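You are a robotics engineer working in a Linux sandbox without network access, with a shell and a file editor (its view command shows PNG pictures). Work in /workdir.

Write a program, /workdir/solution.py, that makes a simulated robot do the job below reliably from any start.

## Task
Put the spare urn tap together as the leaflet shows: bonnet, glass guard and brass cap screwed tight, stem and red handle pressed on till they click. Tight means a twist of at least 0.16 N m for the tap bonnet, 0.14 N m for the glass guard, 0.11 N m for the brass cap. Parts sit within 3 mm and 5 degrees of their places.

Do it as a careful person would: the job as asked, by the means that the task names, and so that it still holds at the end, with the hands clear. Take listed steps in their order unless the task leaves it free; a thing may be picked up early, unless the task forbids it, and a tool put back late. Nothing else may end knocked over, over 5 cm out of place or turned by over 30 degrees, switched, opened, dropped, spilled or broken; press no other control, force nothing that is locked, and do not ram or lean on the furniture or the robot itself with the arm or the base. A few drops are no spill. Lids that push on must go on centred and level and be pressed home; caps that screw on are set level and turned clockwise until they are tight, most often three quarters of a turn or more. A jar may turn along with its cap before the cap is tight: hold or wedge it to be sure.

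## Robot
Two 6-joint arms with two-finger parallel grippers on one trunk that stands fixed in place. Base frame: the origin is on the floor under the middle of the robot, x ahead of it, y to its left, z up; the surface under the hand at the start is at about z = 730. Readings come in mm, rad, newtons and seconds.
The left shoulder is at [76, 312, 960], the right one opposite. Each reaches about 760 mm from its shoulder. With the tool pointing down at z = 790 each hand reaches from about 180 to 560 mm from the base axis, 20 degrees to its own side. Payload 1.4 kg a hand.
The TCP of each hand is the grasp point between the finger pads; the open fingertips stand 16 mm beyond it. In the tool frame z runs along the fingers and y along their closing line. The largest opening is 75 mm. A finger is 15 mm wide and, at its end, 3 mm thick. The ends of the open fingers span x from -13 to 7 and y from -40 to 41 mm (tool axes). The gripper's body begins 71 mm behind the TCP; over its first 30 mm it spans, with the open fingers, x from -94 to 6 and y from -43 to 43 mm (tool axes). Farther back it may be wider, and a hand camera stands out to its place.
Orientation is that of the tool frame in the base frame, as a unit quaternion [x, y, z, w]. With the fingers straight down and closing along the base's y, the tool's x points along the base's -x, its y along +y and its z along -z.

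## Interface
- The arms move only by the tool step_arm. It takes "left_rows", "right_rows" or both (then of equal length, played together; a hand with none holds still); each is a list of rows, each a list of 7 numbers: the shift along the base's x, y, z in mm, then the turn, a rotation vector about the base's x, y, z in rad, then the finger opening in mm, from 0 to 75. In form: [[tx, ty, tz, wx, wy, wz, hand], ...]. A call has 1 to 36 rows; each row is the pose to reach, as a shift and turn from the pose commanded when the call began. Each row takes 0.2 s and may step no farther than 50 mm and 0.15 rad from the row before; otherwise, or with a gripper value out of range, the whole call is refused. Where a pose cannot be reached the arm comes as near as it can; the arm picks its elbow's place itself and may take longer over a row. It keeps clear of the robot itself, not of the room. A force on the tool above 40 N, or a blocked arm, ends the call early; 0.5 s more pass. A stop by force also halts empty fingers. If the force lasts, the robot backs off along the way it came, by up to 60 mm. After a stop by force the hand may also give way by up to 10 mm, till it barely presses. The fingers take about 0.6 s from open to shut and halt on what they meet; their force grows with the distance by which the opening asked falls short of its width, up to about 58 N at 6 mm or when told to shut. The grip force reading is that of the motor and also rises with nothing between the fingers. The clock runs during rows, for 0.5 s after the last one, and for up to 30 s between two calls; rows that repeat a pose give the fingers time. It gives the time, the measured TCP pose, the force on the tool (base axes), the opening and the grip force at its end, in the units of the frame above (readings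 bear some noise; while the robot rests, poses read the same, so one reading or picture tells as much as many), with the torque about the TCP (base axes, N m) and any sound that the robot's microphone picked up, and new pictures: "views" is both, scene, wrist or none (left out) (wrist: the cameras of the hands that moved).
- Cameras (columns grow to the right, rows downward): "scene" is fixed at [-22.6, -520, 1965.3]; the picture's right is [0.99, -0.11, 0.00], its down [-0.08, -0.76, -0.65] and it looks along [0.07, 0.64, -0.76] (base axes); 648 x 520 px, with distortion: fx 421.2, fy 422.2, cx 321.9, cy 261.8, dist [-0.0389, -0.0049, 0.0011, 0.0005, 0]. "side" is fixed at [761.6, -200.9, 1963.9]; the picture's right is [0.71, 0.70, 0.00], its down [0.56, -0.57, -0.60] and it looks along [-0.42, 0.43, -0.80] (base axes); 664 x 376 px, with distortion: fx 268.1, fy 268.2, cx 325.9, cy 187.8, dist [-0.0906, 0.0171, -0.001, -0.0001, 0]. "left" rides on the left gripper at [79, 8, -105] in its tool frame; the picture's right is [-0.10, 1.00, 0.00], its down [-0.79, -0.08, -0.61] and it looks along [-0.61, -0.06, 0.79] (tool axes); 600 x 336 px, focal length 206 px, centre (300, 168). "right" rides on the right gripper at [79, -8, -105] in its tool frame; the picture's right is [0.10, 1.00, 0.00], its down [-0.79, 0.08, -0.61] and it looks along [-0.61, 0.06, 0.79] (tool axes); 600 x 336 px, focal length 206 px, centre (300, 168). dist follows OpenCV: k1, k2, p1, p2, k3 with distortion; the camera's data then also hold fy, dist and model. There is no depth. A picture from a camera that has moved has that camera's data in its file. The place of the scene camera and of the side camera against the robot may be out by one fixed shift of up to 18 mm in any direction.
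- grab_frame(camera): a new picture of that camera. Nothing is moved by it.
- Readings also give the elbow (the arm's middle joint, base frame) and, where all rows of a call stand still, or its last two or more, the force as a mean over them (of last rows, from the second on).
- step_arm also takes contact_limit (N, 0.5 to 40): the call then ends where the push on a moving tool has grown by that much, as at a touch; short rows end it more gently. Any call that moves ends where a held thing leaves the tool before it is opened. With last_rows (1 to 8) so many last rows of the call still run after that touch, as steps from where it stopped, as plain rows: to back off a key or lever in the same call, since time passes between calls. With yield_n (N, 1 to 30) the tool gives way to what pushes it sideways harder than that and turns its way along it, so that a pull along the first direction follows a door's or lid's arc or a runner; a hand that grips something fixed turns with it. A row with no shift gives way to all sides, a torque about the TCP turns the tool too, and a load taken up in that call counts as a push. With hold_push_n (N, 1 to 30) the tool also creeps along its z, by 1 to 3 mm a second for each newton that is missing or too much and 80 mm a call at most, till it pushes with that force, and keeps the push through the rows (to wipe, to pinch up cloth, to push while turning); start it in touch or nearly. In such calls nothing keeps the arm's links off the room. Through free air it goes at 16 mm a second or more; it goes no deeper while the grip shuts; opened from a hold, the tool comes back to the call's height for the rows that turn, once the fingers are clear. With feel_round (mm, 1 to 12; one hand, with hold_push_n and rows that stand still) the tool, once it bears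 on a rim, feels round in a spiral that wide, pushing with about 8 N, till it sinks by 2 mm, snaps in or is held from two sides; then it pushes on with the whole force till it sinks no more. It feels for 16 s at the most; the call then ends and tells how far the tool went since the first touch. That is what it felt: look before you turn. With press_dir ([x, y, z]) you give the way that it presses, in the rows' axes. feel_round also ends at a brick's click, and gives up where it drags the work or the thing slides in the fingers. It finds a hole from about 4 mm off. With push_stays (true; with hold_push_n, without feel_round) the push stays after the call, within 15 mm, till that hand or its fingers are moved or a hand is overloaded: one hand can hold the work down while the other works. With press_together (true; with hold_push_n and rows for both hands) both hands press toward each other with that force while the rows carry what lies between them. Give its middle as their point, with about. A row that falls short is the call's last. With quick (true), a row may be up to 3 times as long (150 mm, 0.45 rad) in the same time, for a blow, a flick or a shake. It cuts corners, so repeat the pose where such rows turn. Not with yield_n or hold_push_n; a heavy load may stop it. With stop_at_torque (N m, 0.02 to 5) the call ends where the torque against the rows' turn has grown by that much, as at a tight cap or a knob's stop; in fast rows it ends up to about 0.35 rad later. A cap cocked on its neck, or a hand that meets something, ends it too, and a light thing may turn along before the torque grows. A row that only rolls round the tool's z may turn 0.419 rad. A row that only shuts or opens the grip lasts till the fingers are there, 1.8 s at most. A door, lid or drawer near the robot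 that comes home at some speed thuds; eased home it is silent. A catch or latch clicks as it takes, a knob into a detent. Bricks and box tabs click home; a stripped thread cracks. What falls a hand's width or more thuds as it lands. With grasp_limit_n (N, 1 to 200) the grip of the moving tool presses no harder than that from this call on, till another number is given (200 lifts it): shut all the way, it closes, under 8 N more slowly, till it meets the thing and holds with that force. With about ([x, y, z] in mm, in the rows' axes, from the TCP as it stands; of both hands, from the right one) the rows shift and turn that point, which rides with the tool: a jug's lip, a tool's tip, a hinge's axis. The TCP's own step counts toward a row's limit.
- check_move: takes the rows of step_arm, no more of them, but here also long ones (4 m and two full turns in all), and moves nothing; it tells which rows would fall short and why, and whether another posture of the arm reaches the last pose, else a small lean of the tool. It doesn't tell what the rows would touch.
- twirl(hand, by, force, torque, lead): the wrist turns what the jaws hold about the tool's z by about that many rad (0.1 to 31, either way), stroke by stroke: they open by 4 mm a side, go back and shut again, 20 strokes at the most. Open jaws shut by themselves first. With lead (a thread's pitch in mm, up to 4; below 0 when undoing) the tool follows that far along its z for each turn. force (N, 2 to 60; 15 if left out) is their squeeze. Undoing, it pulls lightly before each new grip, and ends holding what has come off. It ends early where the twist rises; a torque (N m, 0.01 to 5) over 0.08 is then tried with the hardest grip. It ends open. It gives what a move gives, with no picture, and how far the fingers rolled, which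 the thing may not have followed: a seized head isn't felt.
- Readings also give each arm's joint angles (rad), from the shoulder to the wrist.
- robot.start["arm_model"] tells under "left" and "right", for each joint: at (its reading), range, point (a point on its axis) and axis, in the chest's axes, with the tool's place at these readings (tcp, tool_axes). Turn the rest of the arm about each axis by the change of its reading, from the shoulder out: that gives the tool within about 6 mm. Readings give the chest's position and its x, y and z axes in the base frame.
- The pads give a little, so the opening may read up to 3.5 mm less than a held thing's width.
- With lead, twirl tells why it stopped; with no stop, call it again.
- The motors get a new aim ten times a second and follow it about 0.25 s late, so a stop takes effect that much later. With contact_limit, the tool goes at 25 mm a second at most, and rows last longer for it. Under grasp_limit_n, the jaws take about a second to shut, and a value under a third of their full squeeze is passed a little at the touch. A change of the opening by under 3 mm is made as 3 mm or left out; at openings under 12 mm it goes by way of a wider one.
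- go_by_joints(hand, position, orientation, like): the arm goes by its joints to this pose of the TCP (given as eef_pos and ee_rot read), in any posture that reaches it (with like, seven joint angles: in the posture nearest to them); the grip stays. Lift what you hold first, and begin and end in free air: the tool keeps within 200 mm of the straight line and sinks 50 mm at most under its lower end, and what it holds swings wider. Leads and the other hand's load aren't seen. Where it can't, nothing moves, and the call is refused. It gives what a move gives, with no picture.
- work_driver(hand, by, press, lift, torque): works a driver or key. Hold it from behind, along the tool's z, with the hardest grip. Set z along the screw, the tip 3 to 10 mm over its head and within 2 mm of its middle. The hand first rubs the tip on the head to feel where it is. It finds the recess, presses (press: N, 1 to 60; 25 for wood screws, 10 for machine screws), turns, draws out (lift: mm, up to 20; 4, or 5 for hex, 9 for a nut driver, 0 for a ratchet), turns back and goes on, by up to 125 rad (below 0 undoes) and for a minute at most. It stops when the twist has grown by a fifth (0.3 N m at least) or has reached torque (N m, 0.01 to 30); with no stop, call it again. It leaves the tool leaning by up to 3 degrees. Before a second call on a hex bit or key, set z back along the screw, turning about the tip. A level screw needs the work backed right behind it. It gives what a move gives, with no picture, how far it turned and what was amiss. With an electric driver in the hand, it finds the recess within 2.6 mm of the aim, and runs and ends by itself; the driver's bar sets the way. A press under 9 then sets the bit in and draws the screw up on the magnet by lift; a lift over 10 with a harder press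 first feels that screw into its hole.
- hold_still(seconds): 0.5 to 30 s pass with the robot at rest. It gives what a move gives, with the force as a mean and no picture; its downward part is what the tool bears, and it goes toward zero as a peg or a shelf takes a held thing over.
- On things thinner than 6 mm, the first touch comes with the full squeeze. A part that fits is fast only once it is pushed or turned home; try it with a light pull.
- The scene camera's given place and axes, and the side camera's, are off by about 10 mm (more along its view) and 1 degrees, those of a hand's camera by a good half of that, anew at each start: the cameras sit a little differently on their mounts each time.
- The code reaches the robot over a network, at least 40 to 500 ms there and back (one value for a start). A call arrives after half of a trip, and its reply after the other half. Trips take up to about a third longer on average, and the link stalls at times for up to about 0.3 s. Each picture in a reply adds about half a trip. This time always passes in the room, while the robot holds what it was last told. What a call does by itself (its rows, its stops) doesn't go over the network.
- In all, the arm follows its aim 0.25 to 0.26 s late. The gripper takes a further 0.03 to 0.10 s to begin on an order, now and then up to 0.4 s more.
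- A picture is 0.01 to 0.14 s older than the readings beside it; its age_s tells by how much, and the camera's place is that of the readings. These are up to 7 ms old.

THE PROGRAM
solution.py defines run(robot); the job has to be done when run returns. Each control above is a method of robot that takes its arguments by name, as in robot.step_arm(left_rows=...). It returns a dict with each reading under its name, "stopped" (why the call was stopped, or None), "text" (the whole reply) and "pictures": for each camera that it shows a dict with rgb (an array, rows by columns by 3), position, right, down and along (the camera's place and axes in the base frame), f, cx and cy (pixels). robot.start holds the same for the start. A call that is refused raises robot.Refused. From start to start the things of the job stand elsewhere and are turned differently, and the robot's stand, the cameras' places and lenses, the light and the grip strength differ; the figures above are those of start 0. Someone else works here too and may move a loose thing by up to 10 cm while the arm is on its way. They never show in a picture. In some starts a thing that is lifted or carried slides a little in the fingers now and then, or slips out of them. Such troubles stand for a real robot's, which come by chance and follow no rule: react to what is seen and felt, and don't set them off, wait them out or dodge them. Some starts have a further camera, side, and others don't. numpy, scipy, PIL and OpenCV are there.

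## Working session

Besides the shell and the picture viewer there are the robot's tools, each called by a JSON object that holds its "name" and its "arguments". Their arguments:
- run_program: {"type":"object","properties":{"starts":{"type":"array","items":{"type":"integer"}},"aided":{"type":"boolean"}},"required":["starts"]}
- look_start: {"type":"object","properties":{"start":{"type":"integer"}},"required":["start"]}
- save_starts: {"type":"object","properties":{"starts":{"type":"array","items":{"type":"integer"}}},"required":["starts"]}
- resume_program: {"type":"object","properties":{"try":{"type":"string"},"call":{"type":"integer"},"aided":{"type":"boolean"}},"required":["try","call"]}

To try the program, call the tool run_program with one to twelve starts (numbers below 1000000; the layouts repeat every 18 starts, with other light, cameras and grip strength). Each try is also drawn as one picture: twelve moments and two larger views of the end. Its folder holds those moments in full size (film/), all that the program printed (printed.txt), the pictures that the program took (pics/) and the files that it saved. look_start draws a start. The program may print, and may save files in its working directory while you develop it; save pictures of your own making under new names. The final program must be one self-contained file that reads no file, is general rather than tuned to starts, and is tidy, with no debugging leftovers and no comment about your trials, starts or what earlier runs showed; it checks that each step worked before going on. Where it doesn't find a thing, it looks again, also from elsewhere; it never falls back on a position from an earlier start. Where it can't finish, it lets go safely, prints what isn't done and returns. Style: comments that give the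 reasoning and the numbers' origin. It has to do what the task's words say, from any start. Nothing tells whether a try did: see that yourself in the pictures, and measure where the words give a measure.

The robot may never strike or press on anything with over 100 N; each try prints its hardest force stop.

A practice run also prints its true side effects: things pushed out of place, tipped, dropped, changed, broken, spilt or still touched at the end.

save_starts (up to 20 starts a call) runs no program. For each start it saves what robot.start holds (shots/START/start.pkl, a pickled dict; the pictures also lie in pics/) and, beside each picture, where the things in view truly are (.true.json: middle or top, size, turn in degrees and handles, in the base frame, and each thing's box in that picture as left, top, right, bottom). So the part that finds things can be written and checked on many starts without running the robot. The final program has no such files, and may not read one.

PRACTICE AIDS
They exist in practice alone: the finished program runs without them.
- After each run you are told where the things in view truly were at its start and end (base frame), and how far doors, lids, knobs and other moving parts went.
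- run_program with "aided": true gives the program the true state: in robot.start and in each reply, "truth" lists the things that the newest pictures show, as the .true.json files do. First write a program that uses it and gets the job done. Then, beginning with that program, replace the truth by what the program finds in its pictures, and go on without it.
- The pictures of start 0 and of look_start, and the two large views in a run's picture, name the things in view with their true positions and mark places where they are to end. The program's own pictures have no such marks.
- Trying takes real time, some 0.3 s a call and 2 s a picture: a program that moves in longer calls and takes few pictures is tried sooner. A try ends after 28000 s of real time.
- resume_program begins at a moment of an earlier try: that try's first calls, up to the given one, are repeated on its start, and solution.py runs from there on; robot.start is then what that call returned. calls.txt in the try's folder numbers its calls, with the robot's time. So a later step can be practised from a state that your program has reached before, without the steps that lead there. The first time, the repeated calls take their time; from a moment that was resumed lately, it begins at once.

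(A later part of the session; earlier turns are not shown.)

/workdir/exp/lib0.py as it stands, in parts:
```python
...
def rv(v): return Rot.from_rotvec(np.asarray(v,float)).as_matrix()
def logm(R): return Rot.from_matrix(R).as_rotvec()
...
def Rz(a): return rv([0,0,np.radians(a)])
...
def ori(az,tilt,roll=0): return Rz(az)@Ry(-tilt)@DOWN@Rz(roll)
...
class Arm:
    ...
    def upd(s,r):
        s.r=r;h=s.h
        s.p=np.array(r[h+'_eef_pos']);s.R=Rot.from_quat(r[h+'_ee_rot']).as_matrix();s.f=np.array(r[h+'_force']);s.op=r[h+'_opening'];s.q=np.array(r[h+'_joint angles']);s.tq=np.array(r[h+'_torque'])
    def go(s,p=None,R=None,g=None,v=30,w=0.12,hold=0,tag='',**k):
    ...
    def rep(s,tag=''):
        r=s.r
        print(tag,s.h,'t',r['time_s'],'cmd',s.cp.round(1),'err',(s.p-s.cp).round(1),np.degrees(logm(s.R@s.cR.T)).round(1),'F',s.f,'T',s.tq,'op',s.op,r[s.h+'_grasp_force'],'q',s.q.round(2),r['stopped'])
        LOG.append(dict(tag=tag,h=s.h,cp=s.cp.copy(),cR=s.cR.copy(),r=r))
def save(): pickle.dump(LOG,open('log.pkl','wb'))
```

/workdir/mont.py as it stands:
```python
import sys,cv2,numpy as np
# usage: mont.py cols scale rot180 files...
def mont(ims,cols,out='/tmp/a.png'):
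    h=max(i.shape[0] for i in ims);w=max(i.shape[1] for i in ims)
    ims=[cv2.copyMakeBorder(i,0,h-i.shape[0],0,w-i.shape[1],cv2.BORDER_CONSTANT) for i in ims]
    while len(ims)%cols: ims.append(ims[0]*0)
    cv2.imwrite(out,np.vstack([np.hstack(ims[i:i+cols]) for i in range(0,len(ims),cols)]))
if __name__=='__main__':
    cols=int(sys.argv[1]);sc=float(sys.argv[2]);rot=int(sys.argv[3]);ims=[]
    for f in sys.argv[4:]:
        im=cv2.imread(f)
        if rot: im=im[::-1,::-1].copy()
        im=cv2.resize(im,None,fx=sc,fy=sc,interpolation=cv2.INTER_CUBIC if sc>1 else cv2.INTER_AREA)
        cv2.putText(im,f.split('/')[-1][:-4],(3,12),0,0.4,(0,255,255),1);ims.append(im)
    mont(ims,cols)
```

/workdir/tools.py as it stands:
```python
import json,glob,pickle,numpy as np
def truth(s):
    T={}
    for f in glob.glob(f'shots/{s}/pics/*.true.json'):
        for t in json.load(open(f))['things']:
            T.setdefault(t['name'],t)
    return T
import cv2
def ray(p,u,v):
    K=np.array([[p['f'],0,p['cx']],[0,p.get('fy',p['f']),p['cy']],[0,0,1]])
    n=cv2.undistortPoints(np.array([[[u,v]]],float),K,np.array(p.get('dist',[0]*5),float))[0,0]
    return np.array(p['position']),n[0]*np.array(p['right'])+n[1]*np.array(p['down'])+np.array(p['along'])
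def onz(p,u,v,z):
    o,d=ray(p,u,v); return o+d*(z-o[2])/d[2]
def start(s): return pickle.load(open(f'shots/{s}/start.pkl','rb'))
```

View /tmp/a.png

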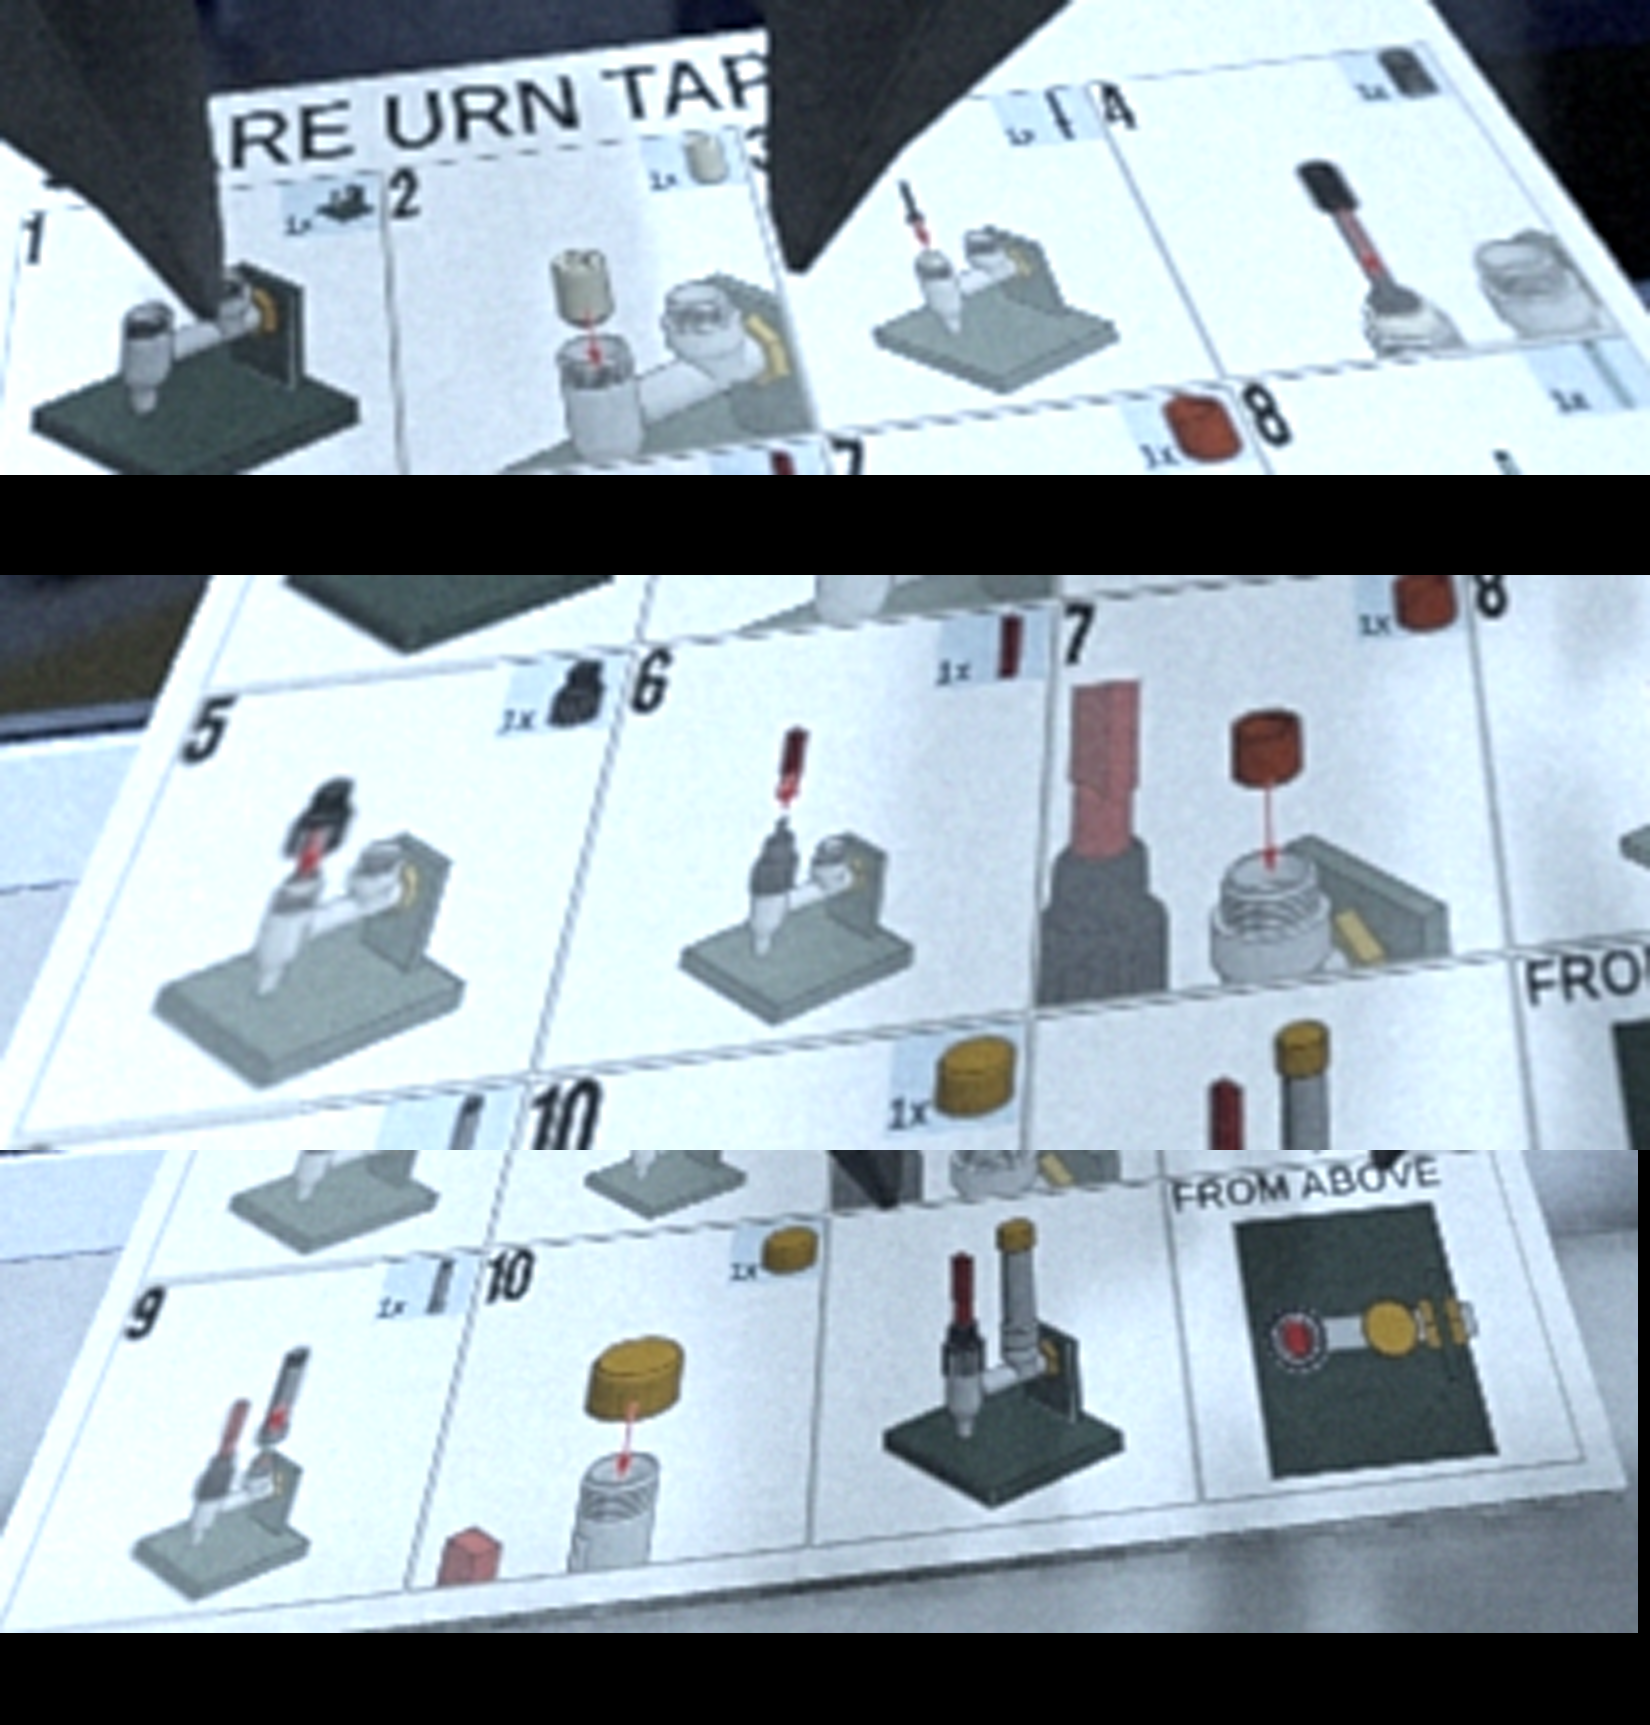

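```bash
cd /workdir
cat > /tmp/k.py <<'E'
import sys; sys.path.insert(0,'/workdir'); sys.path.insert(0,'/workdir/exp')
from tools import *; from lib0 import *
np.set_printoptions(suppress=True,precision=2,linewidth=200)
def fk(m,q):
    R=np.eye(3);t=np.zeros(3);P=[];A=[]
    for i in range(7):
        p=np.array(m['point'][i]);a=np.array(m['axis'][i])
        P.append(R@p+t);A.append(R@a)
        Q=rv(a*(q[i]-m['at'][i])); t=t+R@(p-Q@p); R=R@Q
    return R@np.array(m['tcp'])+t, R@np.array(m['tool_axes']).T,np.array(P),np.array(A)
d=start(0)
for e in pickle.load(open('runs/002_start0/log.pkl','rb'))[::3]:
    h=e['h'];r=e['r'];p,R,_,_=fk(d['arm_model'][h],r[h+'_joint angles'])
    print(h,p+[0,0,960]-r[h+'_eef_pos'],np.degrees(logm(R@Rot.from_quat(r[h+'_ee_rot']).as_matrix().T)))
    c=r['pictures'][h];Rt=Rot.from_quat(r[h+'_ee_rot']).as_matrix()
    print('   cam',Rt.T@(c['position']-r[h+'_eef_pos']),np.degrees(logm(Rt.T@np.array([c['right'],c['down'],c['along']]).T)))
for s in (0,3):
  for h in ('left','right'):
    p,R,P,A=fk(start(s)['arm_model'][h],[0,0,0,np.pi/2,0,np.pi/2,0]);print(p,R.round(3).tolist());print(P.round(1).tolist(),A.round(3).tolist())
for s in range(8):
  r=start(s)
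  for h in ('left','right'):
    c=r['pictures'][h];Rt=Rot.from_quat(r[h+'_ee_rot']).as_matrix()
    print(s,h,Rt.T@(c['position']-r[h+'_eef_pos']),np.degrees(logm(Rt.T@np.array([c['right'],c['down'],c['along']]).T)),end=' ')
  print()
E
python3 /tmp/k.py
```

```text
left [-0.26  0.05  0.51] [ 0.02 -0.07  0.04]
   cam [  79.3     9.05 -104.97] [-28.51 -31.36  91.87]
left [-0.08  0.01  0.53] [ 0.03  0.   -0.07]
   cam [  78.95    9.14 -105.12] [-28.37 -31.39  91.93]
left [-0.15 -0.14 -0.23] [-0.05  0.01 -0.11]
   cam [  79.48    9.18 -105.06] [-28.36 -31.43  91.86]
left [ 0.08 -0.08  0.12] [ 0.04 -0.03  0.04]
   cam [  79.22    8.78 -105.38] [-28.55 -31.25  91.83]
left [-0.24 -0.26 -0.17] [-0.04  0.04  0.1 ]
   cam [  79.86    8.43 -105.63] [-28.45 -31.25  91.8 ]
right [ 0.02  0.06 -0.06] [0.   0.03 0.08]
   cam [  78.5    -8.77 -104.79] [-30.59 -27.6   81.12]
right [-0.38  0.55 -0.15] [-0.04 -0.04  0.14]
   cam [  78.74   -8.7  -104.5 ] [-30.67 -27.73  81.09]
[565.19 299.9  280.15] [[0.0, 0.0, 1.0], [0.0, 1.0, -0.0], [-1.0, 0.0, 0.0]]
[[60.0, 300.0, -40.9], [80.0, 300.0, 0.0], [80.0, 300.0, 0.0], [79.9, 300.0, 264.0], [324.9, 299.9, 324.0], [398.9, 300.0, 363.6], [434.2, 300.0, 324.1]] [[0.0, 0.0, -1.0], [0.0, 1.0, 0.0], [0.0, 0.0, 0.0], [0.0, 1.0, -0.0], [0.0, 1.0, 0.0], [-0.0, 0.0, 1.0], [-1.0, 0.0, -0.0]]
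[ 565.23 -299.97  279.9 ] [[0.0, -0.0, 1.0], [-0.0, 1.0, 0.0], [-1.0, -0.0, -0.0]]
[[60.0, -300.0, -40.9], [79.9, -300.0, 0.0], [79.9, -300.0, 0.0], [80.0, -299.9, 264.0], [325.0, -300.0, 323.9], [399.0, -300.0, 363.5], [434.2, -300.0, 324.0]] [[0.0, 0.0, 1.0], [-0.0, 1.0, 0.0], [0.0, 0.0, 0.0], [-0.0, 1.0, -0.0], [-0.0, 1.0, -0.0], [-0.0, -0.0, -1.0], [1.0, 0.0, -0.0]]
[565.25 299.99 280.  ] [[0.0, 0.0, 1.0], [-0.0, 1.0, -0.0], [-1.0, -0.0, 0.0]]
[[60.0, 300.0, -40.9], [80.0, 300.0, -0.0], [80.0, 300.0, -0.0], [79.9, 300.0, 264.0], [325.0, 300.0, 324.0], [399.0, 299.9, 363.5], [434.3, 300.0, 324.0]] [[0.0, 0.0, -1.0], [0.0, 1.0, 0.0], [0.0, 0.0, 0.0], [0.0, 1.0, 0.0], [0.0, 1.0, 0.0], [-0.0, -0.0, 1.0], [-1.0, 0.0, -0.0]]
[ 565.37 -300.05  280.05] [[0.0, 0.0, 1.0], [0.0, 1.0, -0.0], [-1.0, 0.0, 0.0]]
[[60.0, -300.0, -40.9], [80.0, -300.0, 0.0], [80.0, -300.0, 0.0], [80.0, -300.0, 264.0], [325.0, -300.0, 324.1], [399.1, -300.1, 363.6], [434.3, -300.0, 324.0]] [[0.0, 0.0, 1.0], [0.0, 1.0, 0.0], [0.0, 0.0, 0.0], [0.0, 1.0, 0.0], [0.0, 1.0, -0.0], [0.0, -0.0, -1.0], [1.0, -0.0, 0.0]]
0 left [  79.24    8.81 -105.01] [-28.52 -31.15  91.8 ] 0 right [  78.27   -8.65 -104.84] [-30.57 -27.67  81.13] 
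1 left [  80.39    8.75 -104.93] [-28.48 -31.35  91.68] 1 right [  78.18   -7.94 -104.8 ] [-30.55 -27.68  80.97] 
2 left [  79.97    7.46 -104.84] [-28.42 -31.35  91.95] 2 right [  78.99   -6.65 -105.11] [-30.52 -27.83  81.19] 
3 left [  76.42    7.79 -103.22] [-28.46 -31.23  91.7 ] 3 right [  80.07   -8.11 -105.09] [-30.52 -27.75  80.99] 
4 left [  78.4     8.73 -104.8 ] [-28.3  -31.39  91.73] 4 right [  79.27   -8.37 -105.22] [-30.49 -27.75  81.09] 
5 left [  80.73    7.49 -104.87] [-28.45 -31.36  91.77] 5 right [  78.29   -7.24 -104.95] [-30.45 -27.77  81.08] 
6 left [  79.77    6.32 -105.25] [-28.42 -31.22  91.79] 6 right [  78.98   -6.65 -104.85] [-30.59 -27.66  81.08] 
7 left [  79.98    7.25 -104.9 ] [-28.54 -31.35  91.69] 7 right [  79.07   -6.97 -105.04] [-30.64 -27.73  81.07] 
```

```bash
cd /workdir; cat >> exp/lib0.py <<'E'
SIDE={'left':1,'right':-1}
R0=np.array([[0,0,1.],[0,1,0],[-1,0,0]])
LO=np.array([-2.5,-1.53,0.035,-1.535,-1.535,-2.059]);HI=np.array([2.5,2.059,3.05,1.535,1.535,2.059])
def ik(h,p,R):
    W=p-166.25*R[:,2]-44*R[:,0]-np.array([60,300*SIDE[h],960.])
    az=np.arctan2(W[1],W[0])
    pitch,yaw,roll=Rot.from_matrix(rv([0,0,-az])@R@R0.T).as_euler('YZX')
    r=np.hypot(W[0],W[1])-20-74*np.cos(pitch);z=W[2]+74*np.sin(pitch)
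    l1,l2=264.,np.hypot(245,60);c=(r*r+z*z-l1*l1-l2*l2)/(2*l1*l2)
    if abs(c)>1: return None
    e=np.arccos(c);q1=np.arctan2(r,z)-np.arctan2(l2*np.sin(e),l1+l2*np.cos(e));q2=e+np.arctan2(60,245)
    return np.array([az,q1,q2,pitch-q1-q2+np.pi/2,yaw,roll])
def fk(h,q):
    A=rv([0,0,q[0]]);p=np.array([60,300*SIDE[h],960.])+A@[20,0,0]
    A=A@rv([0,q[1],0]);p=p+A@[0,0,264];A=A@rv([0,q[2]-np.pi/2,0]);p=p+A@[245,0,60]
    A=A@rv([0,q[3],0]);p=p+A@[74,0,0];A=A@rv([0,0,q[4]])@rv([q[5],0,0])@R0
    return p+A@[44,0,166.25],A
def canon(h,q):
    s=SIDE[h];return np.array([-s*q[0],q[1],q[3],q[4],s*(q[5]-np.pi/2),-s*q[6]])
def ok(h,p,R,m=0.08):
    q=ik(h,np.array(p,float),R);return q is not None and (q>LO+m).all() and (q<HI-m).all() and q[2]>0.6
def gj(A,p,R,g=None,tag='',hold=0,**k):
    "joint-space move"
    p=np.array(p,float);g=A.g if g is None else g
    qa=ik(A.h,A.cp,A.cR);qb=ik(A.h,p,R)
    for n in range(1,35):
        P=[fk(A.h,qa+(qb-qa)*i/n) for i in range(n+1)]
        if all(np.linalg.norm(a[0]-b[0])<45 and np.linalg.norm(logm(a[1]@A.cR.T)-logm(b[1]@A.cR.T))<0.14 for a,b in zip(P,P[1:])): break
    rows=[[*map(float,a-A.cp),*map(float,logm(b@A.cR.T)),float(g)] for a,b in P[1:]];rows+=[rows[-1]]*hold
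    r=A.robot.step_arm(**{A.h+'_rows':rows},**k);A.cp=p;A.cR=R;A.g=g;A.upd(r);A.rep(tag);return r
def azim(h,p): return np.degrees(np.arctan2(p[1]-300*SIDE[h],p[0]-60))
TR={}
def tr(r):
    for t in r.get('truth',[]): TR[t['name']]=t
    return TR
import builtins
_f=open('out.txt','w')
def print(*a): builtins.print(*a,file=_f,flush=True)
np.set_printoptions(suppress=True,precision=2,linewidth=200)
E
sed -i "s/^_f=open('out.txt','w')/_f=open('out.txt','a')/" exp/lib0.py
cat > exp/e2.py <<'E'
def run(robot):
    tr(robot.start);rng=np.random.default_rng(int(robot.start['left_eef_pos'][0]*10))
    A={h:Arm(robot,h) for h in SIDE}
    for h in SIDE: gj(A[h],[260,SIDE[h]*440,960],ori(0,0))
    for h in SIDE:
        a=A[h];s=SIDE[h]
        for y,az,g in ((340,0,75),(200,-15,0),(90,-30,75)):
            tr(gj(a,[450,s*y,900],ori(s*az,5),g=g,views='wrist',tag='over',hold=2))
        names=['silicone seat','tap stem','tap spring','tap bonnet','red tap handle'] if h=='left' else ['rubber bush','sight glass tube','glass guard','brass cap']
        for n in names:
            if n not in TR: continue
            c=np.array(TR[n]['centre']);az=azim(h,c)+rng.uniform(-30,30)
            near=min(np.linalg.norm(c[:2]-np.array(TR[m]['centre'][:2]))-r for m,r in (('tap service stand',60),('sight glass tube',0)))
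            p=c+Rz(az)@[10,0,0];p[2]=795 if near>85 else 860
            for t in range(10,70,5):
                if ok(h,p,ori(az,t)) and ok(h,[p[0],p[1],880],ori(az,t)):
                    gj(a,[p[0],p[1],880],ori(az,t));tr(gj(a,p,ori(az,t),views='wrist',tag=n,hold=1));gj(a,[p[0],p[1],880],ori(az,t));break
        c=np.array(TR['tap service stand']['centre']);k=0
        for i in range(300):
            az=azim(h,c)+rng.uniform(-70,70);t=rng.uniform(0,50);R=ori(az,t,rng.uniform(-25,25))
            d=R@np.array([-0.4,0,0.92]);p=np.array([c[0],c[1],790])-d*rng.uniform(160,240)-R@[79,0,-105]
            if p[2]>860 and ok(h,p,R) and ok(h,p+[0,0,30],R):
                gj(a,p+[0,0,30],R,g=75);tr(gj(a,p,R,views='wrist',tag='stand',hold=1));gj(a,p+[0,0,30],R);k+=1
                if k==6: break
        gj(a,[330,s*300,900],ori(0,0))
        gj(a,[300,s*440,800],ori(s*20,0))
        for g in (75,40,20,0): a.go(g=g,hold=3,views='wrist',tag='fing')
        gj(a,[260,s*440,960],ori(0,0),g=75)
    a=A['left'];gj(a,[380,30,900],ori(-40,20),tag='fine')
    if abs(robot.start['left_eef_pos'][0]-252.8)<0.2:
      for i in range(3): a.go(hold=4,tag='fine')
      for ax in range(3):
        for sg in (1,-1):
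            for i in range(7): a.go(a.cp+np.eye(3)[ax]*sg,tag='fine')
    save()
E
cat exp/lib0.py exp/e2.py > solution.py
```

```text
(no output)
```

{"name": "run_program", "arguments": {"starts": [0,2,4,7,9,13], "aided": true}}

```text
start 0: the program ran to its end; ended at 221 s after 131 calls; force stops 0; side effects: none; picture: runs/003_start0/film.png
truly, at the start (base frame, mm): tap service stand middle [517.0, 15.0, 776.0], turned 4.0 degrees; silicone seat middle [557.0, 214.0, 752.0], turned 139.0 degrees; tap spring middle [608.0, 313.0, 746.0], turned 50.0 degrees; rubber bush middle [430.0, -136.0, 745.0], turned 41.0 degrees; sight glass tube middle [473.0, -240.0, 783.0], turned -90.0 degrees; tap stem middle [427.0, 319.0, 745.0], turned 25.0 degrees; tap bonnet middle [407.0, 168.0, 754.0], turned 125.0 degrees; red tap handle middle [570.0, 156.0, 741.0], turned -134.0 degrees; glass guard middle [557.0, -122.0, 750.0], turned -45.0 degrees; brass cap middle [516.0, -221.0, 746.0], turned 33.0 degrees
truly, at the end (base frame, mm): tap service stand middle [517.0, 15.0, 776.0], turned 4.0 degrees; silicone seat middle [557.0, 214.0, 752.0], turned 139.0 degrees; tap spring middle [608.0, 313.0, 746.0], turned 50.0 degrees; rubber bush middle [430.0, -136.0, 745.0], turned 41.0 degrees; sight glass tube middle [473.0, -240.0, 783.0], turned -90.0 degrees; tap stem middle [427.0, 319.0, 745.0], turned 25.0 degrees; tap bonnet middle [407.0, 168.0, 754.0], turned 125.0 degrees; red tap handle middle [570.0, 156.0, 741.0], turned -134.0 degrees; glass guard middle [557.0, -122.0, 750.0], turned -45.0 degrees; brass cap middle [516.0, -221.0, 746.0], turned 33.0 degrees; second tap parts board middle [518.0, -200.0, 744.0],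 turned -90.0 degrees; first tap parts board middle [518.0, 250.0, 740.0], turned -90.0 degrees

start 2: the program ran to its end; ended at 145 s after 86 calls; force stops 0; side effects: none; picture: runs/003_start2/film.png
truly, at the start (base frame, mm): tap service stand middle [511.0, -40.0, 776.0], turned -180.0 degrees; silicone seat middle [648.0, 185.0, 740.0], turned -92.0 degrees; tap spring middle [439.0, 235.0, 746.0], turned -30.0 degrees; rubber bush middle [586.0, -255.0, 745.0], turned 91.0 degrees; sight glass tube middle [473.0, -290.0, 783.0], turned -90.0 degrees; tap stem middle [623.0, 232.0, 741.0], turned -56.0 degrees; tap bonnet middle [545.0, 146.0, 758.0], turned 8.0 degrees; red tap handle middle [411.0, 126.0, 743.0], turned -122.0 degrees; glass guard middle [512.0, -340.0, 748.0], turned -77.0 degrees; brass cap middle [620.0, -181.0, 744.0], turned 165.0 degrees; first tap parts board middle [518.0, 200.0, 740.0], turned -90.0 degrees; second tap parts board middle [518.0, -250.0, 744.0], turned -90.0 degrees
truly, at the end (base frame, mm): tap service stand middle [511.0, -40.0, 776.0], turned -180.0 degrees; silicone seat middle [648.0, 185.0, 740.0], turned -92.0 degrees; tap spring middle [439.0, 235.0, 746.0], turned -30.0 degrees; rubber bush middle [586.0, -255.0, 745.0], turned 91.0 degrees; sight glass tube middle [473.0, -290.0, 783.0], turned -90.0 degrees; tap stem middle [623.0, 232.0, 741.0], turned -56.0 degrees; tap bonnet middle [545.0, 146.0, 758.0], turned 8.0 degrees; red tap handle middle [411.0, 126.0, 743.0], turned -122.0 degrees; glass guard middle [512.0, -340.0, 748.0], turned -77.0 degrees; brass cap middle [620.0, -181.0, 744.0], turned 165.0 degrees; first tap parts board middle [518.0, 200.0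, 740.0], turned -90.0 degrees; second tap parts board middle [518.0, -250.0, 744.0], turned -90.0 degrees

start 4: the program ran to its end; ended at 126 s after 86 calls; force stops 0; side effects: none; picture: runs/003_start4/film.png
truly, at the start (base frame, mm): tap service stand middle [564.0, -69.0, 776.0], turned 175.0 degrees; silicone seat middle [404.0, 227.0, 741.0], turned 95.0 degrees; tap spring middle [579.0, 161.0, 746.0], turned 98.0 degrees; rubber bush middle [578.0, -299.0, 745.0], turned 34.0 degrees; sight glass tube middle [469.0, -341.0, 783.0], turned -90.0 degrees; tap stem middle [472.0, 291.0, 737.0], turned -41.0 degrees; tap bonnet middle [449.0, 168.0, 758.0], turned 69.0 degrees; red tap handle middle [522.0, 105.0, 745.0], turned 34.0 degrees; glass guard middle [608.0, -354.0, 750.0], turned -165.0 degrees; brass cap middle [448.0, -235.0, 746.0], turned -60.0 degrees; first tap parts board middle [527.0, 150.0, 740.0], turned -90.0 degrees; second tap parts board middle [514.0, -301.0, 744.0], turned -90.0 degrees
truly, at the end (base frame, mm): tap service stand middle [564.0, -69.0, 776.0], turned 175.0 degrees; silicone seat middle [404.0, 227.0, 741.0], turned 95.0 degrees; tap spring middle [579.0, 161.0, 746.0], turned 98.0 degrees; rubber bush middle [578.0, -299.0, 745.0], turned 34.0 degrees; sight glass tube middle [469.0, -341.0, 783.0], turned -90.0 degrees; tap stem middle [472.0, 291.0, 737.0], turned -41.0 degrees; tap bonnet middle [449.0, 168.0, 758.0], turned 69.0 degrees; red tap handle middle [499.0, 150.0, 745.0], turned 32.0 degrees; glass guard middle [608.0, -354.0, 750.0], turned -165.0 degrees; brass cap middle [448.0, -235.0, 746.0], turned -60.0 degrees; first tap parts board middle [527.0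, 150.0, 740.0], turned -90.0 degrees; second tap parts board middle [514.0, -301.0, 744.0], turned -90.0 degrees; tap leaflet middle [774.0, 256.0, 863.0], turned -81.0 degrees

start 7: the program ran to its end; ended at 133 s after 86 calls; force stops 0; side effects: none; picture: runs/003_start7/film.png
truly, at the start (base frame, mm): tap service stand middle [553.0, 37.0, 776.0], turned 54.0 degrees; silicone seat middle [561.0, 148.0, 741.0], turned 177.0 degrees; tap spring middle [509.0, 292.0, 746.0], turned -76.0 degrees; rubber bush middle [463.0, -194.0, 745.0], turned 134.0 degrees; sight glass tube middle [473.0, -240.0, 783.0], turned -90.0 degrees; tap stem middle [555.0, 293.0, 745.0], turned 150.0 degrees; tap bonnet middle [403.0, 190.0, 754.0], turned -145.0 degrees; red tap handle middle [487.0, 336.0, 743.0], turned -169.0 degrees; glass guard middle [535.0, -145.0, 750.0], turned -153.0 degrees; brass cap middle [593.0, -184.0, 746.0], turned -77.0 degrees; first tap parts board middle [518.0, 250.0, 740.0], turned -90.0 degrees; second tap parts board middle [518.0, -200.0, 744.0], turned -90.0 degrees
truly, at the end (base frame, mm): tap service stand middle [553.0, 37.0, 776.0], turned 54.0 degrees; silicone seat middle [561.0, 148.0, 741.0], turned 177.0 degrees; tap spring middle [509.0, 292.0, 746.0], turned -76.0 degrees; rubber bush middle [463.0, -194.0, 745.0], turned 134.0 degrees; sight glass tube middle [473.0, -240.0, 783.0], turned -90.0 degrees; tap stem middle [555.0, 293.0, 745.0], turned 150.0 degrees; tap bonnet middle [403.0, 190.0, 754.0], turned -145.0 degrees; red tap handle middle [487.0, 336.0, 743.0], turned -169.0 degrees; glass guard middle [535.0, -145.0, 750.0], turned -153.0 degrees; brass cap middle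 [593.0, -184.0, 746.0], turned -77.0 degrees; first tap parts board middle [518.0, 250.0, 740.0], turned -90.0 degrees; second tap parts board middle [518.0, -200.0, 744.0], turned -90.0 degrees

start 9: the program ran to its end; ended at 108 s after 74 calls; force stops 0; side effects: none; picture: runs/003_start9/film.png
truly, at the start (base frame, mm): tap service stand middle [609.0, 86.0, 776.0], turned 167.0 degrees; silicone seat middle [482.0, 300.0, 752.0], turned -112.0 degrees; tap spring middle [564.0, 359.0, 746.0], turned 28.0 degrees; rubber bush middle [546.0, -107.0, 745.0], turned 22.0 degrees; sight glass tube middle [523.0, -190.0, 783.0], turned -90.0 degrees; tap stem middle [626.0, 389.0, 745.0], turned 149.0 degrees; tap bonnet middle [565.0, 313.0, 758.0], turned -57.0 degrees; red tap handle middle [520.0, 263.0, 745.0], turned -45.0 degrees; glass guard middle [481.0, -134.0, 750.0], turned 76.0 degrees; brass cap middle [549.0, -60.0, 743.0], turned 112.0 degrees; first tap parts board middle [571.0, 319.0, 740.0], turned -80.0 degrees
truly, at the end (base frame, mm): tap service stand middle [609.0, 86.0, 776.0], turned 167.0 degrees; silicone seat middle [482.0, 299.0, 752.0], turned -112.0 degrees; tap spring middle [564.0, 358.0, 746.0], turned 28.0 degrees; rubber bush middle [546.0, -107.0, 745.0], turned 22.0 degrees; sight glass tube middle [523.0, -190.0, 783.0], turned -90.0 degrees; tap stem middle [626.0, 389.0, 745.0], turned 149.0 degrees; tap bonnet middle [562.0, 311.0, 758.0], turned -56.0 degrees; red tap handle middle [519.0, 263.0, 745.0], turned -45.0 degrees; glass guard middle [481.0, -134.0, 750.0], turned 76.0 degrees; brass cap middle [549.0, -60.0, 743.0], turned 112.0 degrees; second tap parts board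 middle [568.0, -150.0, 744.0], turned -90.0 degrees; first tap parts board middle [571.0, 319.0, 740.0], turned -80.0 degrees

start 13: the program ran to its end; ended at 153 s after 131 calls; force stops 0; side effects: none; picture: runs/003_start13/film.png
truly, at the start (base frame, mm): tap service stand middle [479.0, 35.0, 776.0], turned -157.0 degrees; silicone seat middle [512.0, 179.0, 752.0], turned 92.0 degrees; tap spring middle [476.0, 340.0, 738.0], turned 171.0 degrees; rubber bush middle [518.0, -292.0, 740.0], turned -180.0 degrees; sight glass tube middle [473.0, -240.0, 783.0], turned -90.0 degrees; tap stem middle [486.0, 281.0, 745.0], turned -98.0 degrees; tap bonnet middle [629.0, 242.0, 755.0], turned -139.0 degrees; red tap handle middle [550.0, 246.0, 745.0], turned -49.0 degrees; glass guard middle [599.0, -396.0, 744.0], turned -78.0 degrees; brass cap middle [579.0, -160.0, 746.0], turned 83.0 degrees; second tap parts board middle [518.0, -200.0, 744.0], turned -90.0 degrees; first tap parts board middle [518.0, 250.0, 740.0], turned -90.0 degrees
truly, at the end (base frame, mm): tap service stand middle [479.0, 35.0, 776.0], turned -157.0 degrees; silicone seat middle [512.0, 179.0, 752.0], turned 93.0 degrees; tap spring middle [476.0, 340.0, 738.0], turned 171.0 degrees; rubber bush middle [518.0, -292.0, 740.0], turned -180.0 degrees; sight glass tube middle [473.0, -240.0, 783.0], turned -90.0 degrees; tap stem middle [486.0, 281.0, 745.0], turned -98.0 degrees; tap bonnet middle [677.0, 321.0, 750.0], turned -157.0 degrees; red tap handle middle [550.0, 246.0, 745.0], turned -49.0 degrees; glass guard middle [599.0, -396.0, 744.0], turned -78.0 degrees; brass cap middle [579.0, -160.0, 746.0], turned 83.0 degrees; first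 tap parts board middle [518.0, 250.0, 740.0], turned -90.0 degrees; second tap parts board middle [518.0, -200.0, 744.0], turned -90.0 degrees
```

```bash
cd /workdir; ls runs; grep -h fine runs/*3_start0/out.txt | cut -c1-135 | head -48; grep -hv None runs/*/out.txt | cut -c1-300 | head
```

```text
002_start0
003_start0
003_start13
003_start2
003_start4
003_start7
003_start9
fine left t 163.6 cmd [380.  30. 900.] err [ 1.3 -0.9 -1.5] [ 0.   0.2 -0.2] F [ 2.8 -1.6  0.9] T [ 0.03  0.04 -0.02] op 74.9 0.0 q [0.
fine left t 165.7 cmd [380.  30. 900.] err [ 1.2 -1.4 -2.1] [ 0.   0.2 -0.2] F [ 0.7 -1.8  0.6] T [ 0.02  0.   -0.04] op 74.9 0.0 q [0.
fine left t 167.7 cmd [380.  30. 900.] err [ 1.1 -1.4 -2.2] [ 0.   0.2 -0.2] F [ 0.8 -1.1  2. ] T [ 0.02  0.08 -0.03] op 74.9 0.1 q [0.
fine left t 169.7 cmd [380.  30. 900.] err [ 1.1 -1.4 -2.2] [ 0.   0.2 -0.2] F [ 0.4 -1.9  0. ] T [0.   0.02 0.01] op 74.9 0.1 q [0.7  
fine left t 170.9 cmd [381.  30. 900.] err [ 0.2 -1.3 -2.1] [-0.   0.1 -0.2] F [ 1.3 -1.9 -0.2] T [-0.02  0.04  0.01] op 74.9 0.0 q [0.
fine left t 172.1 cmd [382.  30. 900.] err [ 0.2 -0.4 -2. ] [-0.   0.1 -0.1] F [-2.2  3.1 -0.5] T [ 0.   -0.02 -0.03] op 74.9 0.1 q [0.
fine left t 173.3 cmd [383.  30. 900.] err [-0.7 -0.5 -1.9] [-0.   0.1 -0.1] F [-1.   0.1 -1. ] T [ 0.02 -0.01  0.  ] op 74.9 0.0 q [0.
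fine left t 174.6 cmd [384.  30. 900.] err [-0.1 -1.4 -0.6] [-0.3 -0.1  0.1] F [-2.3  1.3 -0.7] T [-0.01 -0.02  0.04] op 74.9 0.1 q [0.
fine left t 175.8 cmd [385.  30. 900.] err [-0.3 -1.1  0.1] [-0.3 -0.1  0.2] F [-2.1  1.7 -0.3] T [ 0.   -0.05  0.02] op 74.9 0.0 q [0.
fine left t 177.0 cmd [386.  30. 900.] err [-0.5 -0.6 -0.4] [-0.3 -0.1  0.3] F [-3.4  1.9 -0.9] T [-0.02 -0.02  0.02] op 74.9 0.1 q [0.
fine left t 178.2 cmd [387.  30. 900.] err [ 0.4 -0.3 -0.6] [-0.2 -0.2  0.3] F [-3.1  1.3 -1.1] T [ 0.02 -0.04  0.04] op 74.9 0.0 q [ 0
fine left t 179.4 cmd [386.  30. 900.] err [ 0.8 -1.  -0.3] [-0.3 -0.1  0.3] F [-1.4  1.1 -0.7] T [-0.02 -0.02 -0.03] op 74.9 0.1 q [ 0
fine left t 180.6 cmd [385.  30. 900.] err [ 0.7 -0.6 -1. ] [-0.1 -0.   0.2] F [ 2.2 -2.6  0.4] T [-0.02 -0.04  0.  ] op 74.9 0.0 q [ 0
fine left t 181.8 cmd [384.  30. 900.] err [ 0.  -0.7 -1.1] [-0.1 -0.   0.1] F [ 3.7 -1.7  1.4] T [-0.02  0.   -0.02] op 74.9 0.1 q [ 0
fine left t 183.0 cmd [383.  30. 900.] err [ 1.  -0.7 -1.1] [-0.1 -0.   0.1] F [ 2.8 -1.8 -0.3] T [-0.02 -0.02 -0.03] op 74.9 0.0 q [ 0
fine left t 184.2 cmd [382.  30. 900.] err [ 0.4 -0.6 -0.8] [-0.2 -0.  -0.2] F [ 2.9 -2.9  0.1] T [ 0.   -0.03 -0.01] op 74.9 0.0 q [ 0
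fine left t 185.4 cmd [381.  30. 900.] err [ 0.4 -1.  -0.7] [-0.   0.  -0.2] F [ 2.5 -1.8  0.1] T [-0.02  0.   -0.03] op 74.9 0.1 q [ 0
fine left t 186.7 cmd [380.  30. 900.] err [ 0.9 -0.9 -0.5] [-0.   0.  -0.3] F [ 2.4 -2.6 -0.3] T [ 0.02 -0.02 -0.04] op 74.9 0.1 q [0.
fine left t 187.9 cmd [380.  31. 900.] err [-0.4  0.3 -0.5] [-0.   0.1 -0.2] F [ 3.5 -2.8  0. ] T [ 0.02  0.04 -0.01] op 74.9 0.0 q [0.
fine left t 189.1 cmd [380.  32. 900.] err [-0.2 -0.6 -0.5] [-0.   0.1 -0.2] F [ 0.7 -0.9 -1. ] T [ 0.    0.03 -0.02] op 74.9 0.0 q [0.
fine left t 190.3 cmd [380.  33. 900.] err [-0.6 -0.1 -0.9] [ 0.   0.3 -0. ] F [-0.8  0.2  0.4] T [ 0.01 -0.01 -0.01] op 74.9 0.0 q [ 0
fine left t 191.6 cmd [380.  34. 900.] err [-0.5 -0.3 -1. ] [0.1 0.2 0.1] F [ 2.8 -2.6  0.4] T [-0.01  0.04  0.02] op 74.9 0.1 q [ 0.7 
fine left t 192.8 cmd [380.  35. 900.] err [-0.5  0.4 -1.2] [0.1 0.3 0.2] F [ 4.1 -3.2  0.3] T [0.03 0.03 0.03] op 74.9 0.0 q [ 0.69  0
fine left t 194.0 cmd [380.  36. 900.] err [-1.   0.2 -0.7] [0.2 0.1 0.4] F [ 4.  -3.3 -0.2] T [0.04 0.02 0.  ] op 74.9 0.1 q [ 0.69  0
fine left t 195.3 cmd [380.  37. 900.] err [-0.6  0.1 -1.1] [0.2 0.1 0.4] F [ 3.4 -2.7  1. ] T [0.02 0.06 0.06] op 74.9 0.1 q [ 0.69  0
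fine left t 196.5 cmd [380.  36. 900.] err [-0.9  0.8 -1.3] [0.2 0.2 0.3] F [ 0.1 -1.5 -0.3] T [-0.02  0.02  0.04] op 74.9 0.1 q [ 0.69
fine left t 197.7 cmd [380.  35. 900.] err [-0.5  1.1 -0.9] [0.2 0.1 0.3] F [-2.9  2.6 -1.5] T [0.05 0.   0.04] op 74.9 0.0 q [ 0.69  0
fine left t 198.9 cmd [380.  34. 900.] err [-0.2  0.4  0.2] [-0.  -0.1  0.1] F [-1.7  2.2  0. ] T [ 0.   -0.01  0.01] op 74.9 0.0 q [ 0
fine left t 200.1 cmd [380.  33. 900.] err [0.7 0.7 0.9] [-0.2 -0.2  0.1] F [-2.6  2.9 -0.1] T [-0.04  0.02  0.  ] op 74.9 0.1 q [ 0.69
fine left t 201.3 cmd [380.  32. 900.] err [0.3 0.6 0.4] [-0.1 -0.2 -0. ] F [-2.1  2.6 -0.9] T [-0.02 -0.01 -0.04] op 74.9 0.0 q [ 0.7 
fine left t 202.5 cmd [380.  31. 900.] err [ 0.7 -0.2  1.2] [-0.3 -0.2 -0. ] F [-1.7  2.6  0. ] T [-0.01  0.   -0.03] op 74.9 0.2 q [ 0
fine left t 203.7 cmd [380.  30. 900.] err [-0.1 -0.2  0.8] [-0.2 -0.2 -0.2] F [-2.3  2.   0.1] T [-0.06  0.02 -0.03] op 74.9 0.0 q [0.
fine left t 204.9 cmd [380.  30. 901.] err [ 0.4 -0.6  0.6] [-0.4 -0.2 -0.2] F [ 1.3 -0.4 -0.4] T [-0.05  0.   -0.05] op 74.9 0.0 q [0.
fine left t 206.2 cmd [380.  30. 902.] err [ 0.4 -0.6 -0.4] [-0.4 -0.2 -0.2] F [-1.4  0.6  0.4] T [-0.02 -0.01 -0.01] op 74.9 0.1 q [0.
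fine left t 207.4 cmd [380.  30. 903.] err [ 0.2 -0.7 -0.6] [-0.2 -0.2 -0.2] F [-2.   1.4 -1.4] T [ 0.   -0.06 -0.03] op 74.9 0.0 q [0.
fine left t 208.6 cmd [380.  30. 904.] err [ 0.  -0.4 -1.4] [-0.2 -0.  -0.2] F [ 0.8 -0.7 -1.5] T [-0.03 -0.03 -0.06] op 74.9 0.1 q [0.
fine left t 209.8 cmd [380.  30. 905.] err [ 0.  -0.2 -0.5] [-0.2 -0.  -0.2] F [ 4.7 -3.1  0.4] T [-0.04 -0.02 -0.05] op 74.9 0.1 q [0.
fine left t 211.0 cmd [380.  30. 906.] err [-0.1 -0.5 -1.2] [-0.2 -0.  -0.2] F [-1.4  1.2 -0.6] T [-0.03 -0.01  0.02] op 74.9 0.0 q [0.
fine left t 212.3 cmd [380.  30. 907.] err [ 0.2 -1.1 -1. ] [-0.2 -0.  -0.2] F [-0.8  1.1 -1.3] T [-0.03 -0.01 -0.02] op 74.9 0.0 q [0.
fine left t 213.5 cmd [380.  30. 906.] err [ 0.6 -0.7 -0.1] [-0.2 -0.  -0.2] F [ 1.  -0.4 -0.1] T [0.   0.   0.03] op 74.9 0.2 q [0.7  
fine left t 214.7 cmd [380.  30. 905.] err [0.  0.  0.1] [-0.   0.  -0.2] F [ 1.9 -2.1  0.3] T [0.04 0.05 0.  ] op 74.9 0.0 q [0.7  0.4
fine left t 216.0 cmd [380.  30. 904.] err [-0.1  0.5  0.1] [-0.   0.  -0.2] F [ 0.9 -0.6  1. ] T [ 0.    0.03 -0.02] op 74.9 0.0 q [0.
fine left t 217.2 cmd [380.  30. 903.] err [-1.   0.9 -0.7] [-0.   0.1 -0.2] F [ 1.4 -0.8  0.9] T [ 0.04  0.05 -0.04] op 74.9 0.0 q [0.
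fine left t 218.4 cmd [380.  30. 902.] err [-1.   0.9  0.3] [-0.   0.1 -0.2] F [ 0.8 -0.5  1.1] T [ 0.03  0.06 -0.05] op 74.9 0.0 q [0.
fine left t 219.6 cmd [380.  30. 901.] err [-1.   0.6  0.6] [-0.   0.1 -0.2] F [ 0.9 -1.2  1.2] T [0.04 0.03 0.  ] op 74.9 0.3 q [0.7  
fine left t 220.8 cmd [380.  30. 900.] err [-0.7  0.7  0.4] [-0.   0.  -0.2] F [0.7 0.9 1. ] T [ 0.    0.05 -0.01] op 74.9 0.0 q [0.7  
```

```bash
cd /workdir
cat >> tools.py <<'E'
def log(d): return pickle.load(open(f'/workdir/runs/{d}/log.pkl','rb'))
def proj(p,X):
    X=np.atleast_2d(X)-p['position'];z=X@p['along']
    return np.stack([p['cx']+p['f']*(X@p['right'])/z,p['cy']+p['f']*(X@p['down'])/z],-1)
def crop(im,c,r,size,rot=True):
    s=size/(2*r);k=-s if rot else s
    M=np.array([[k,0,size/2-k*c[0]],[0,k,size/2-k*c[1]]])
    return cv2.warpAffine(np.ascontiguousarray(im[...,::-1]),M,(size,size),flags=cv2.INTER_CUBIC),M
from mont import mont
np.set_printoptions(suppress=True,precision=2,linewidth=200)
E
python3 -c "
from tools import *
ims=[]
names=['silicone seat','tap stem','tap spring','tap bonnet','red tap handle','rubber bush','glass guard','brass cap']
for s in (0,2,4,7,9,13):
    L=log(f'003_start{s}')
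    for n in names:
        es=[e for e in L if e['tag']==n];t=[t for e in es for t in e['r']['truth'] if t['name']==n]
        if not t: ims.append(np.zeros((200,200,3),'uint8'));continue
        e=es[0];p=e['r']['pictures'][e['h']];t=t[0]
        r=(max(t['size'])/2+12)*206/((np.array(t['centre'])-p['position'])@p['along'])
        ims.append(np.clip(crop(p['rgb'],proj(p,t['centre'])[0],r,200)[0]*1.3,0,255).astype('uint8'))
mont(ims,8)
"
```

```text
(no output)
```

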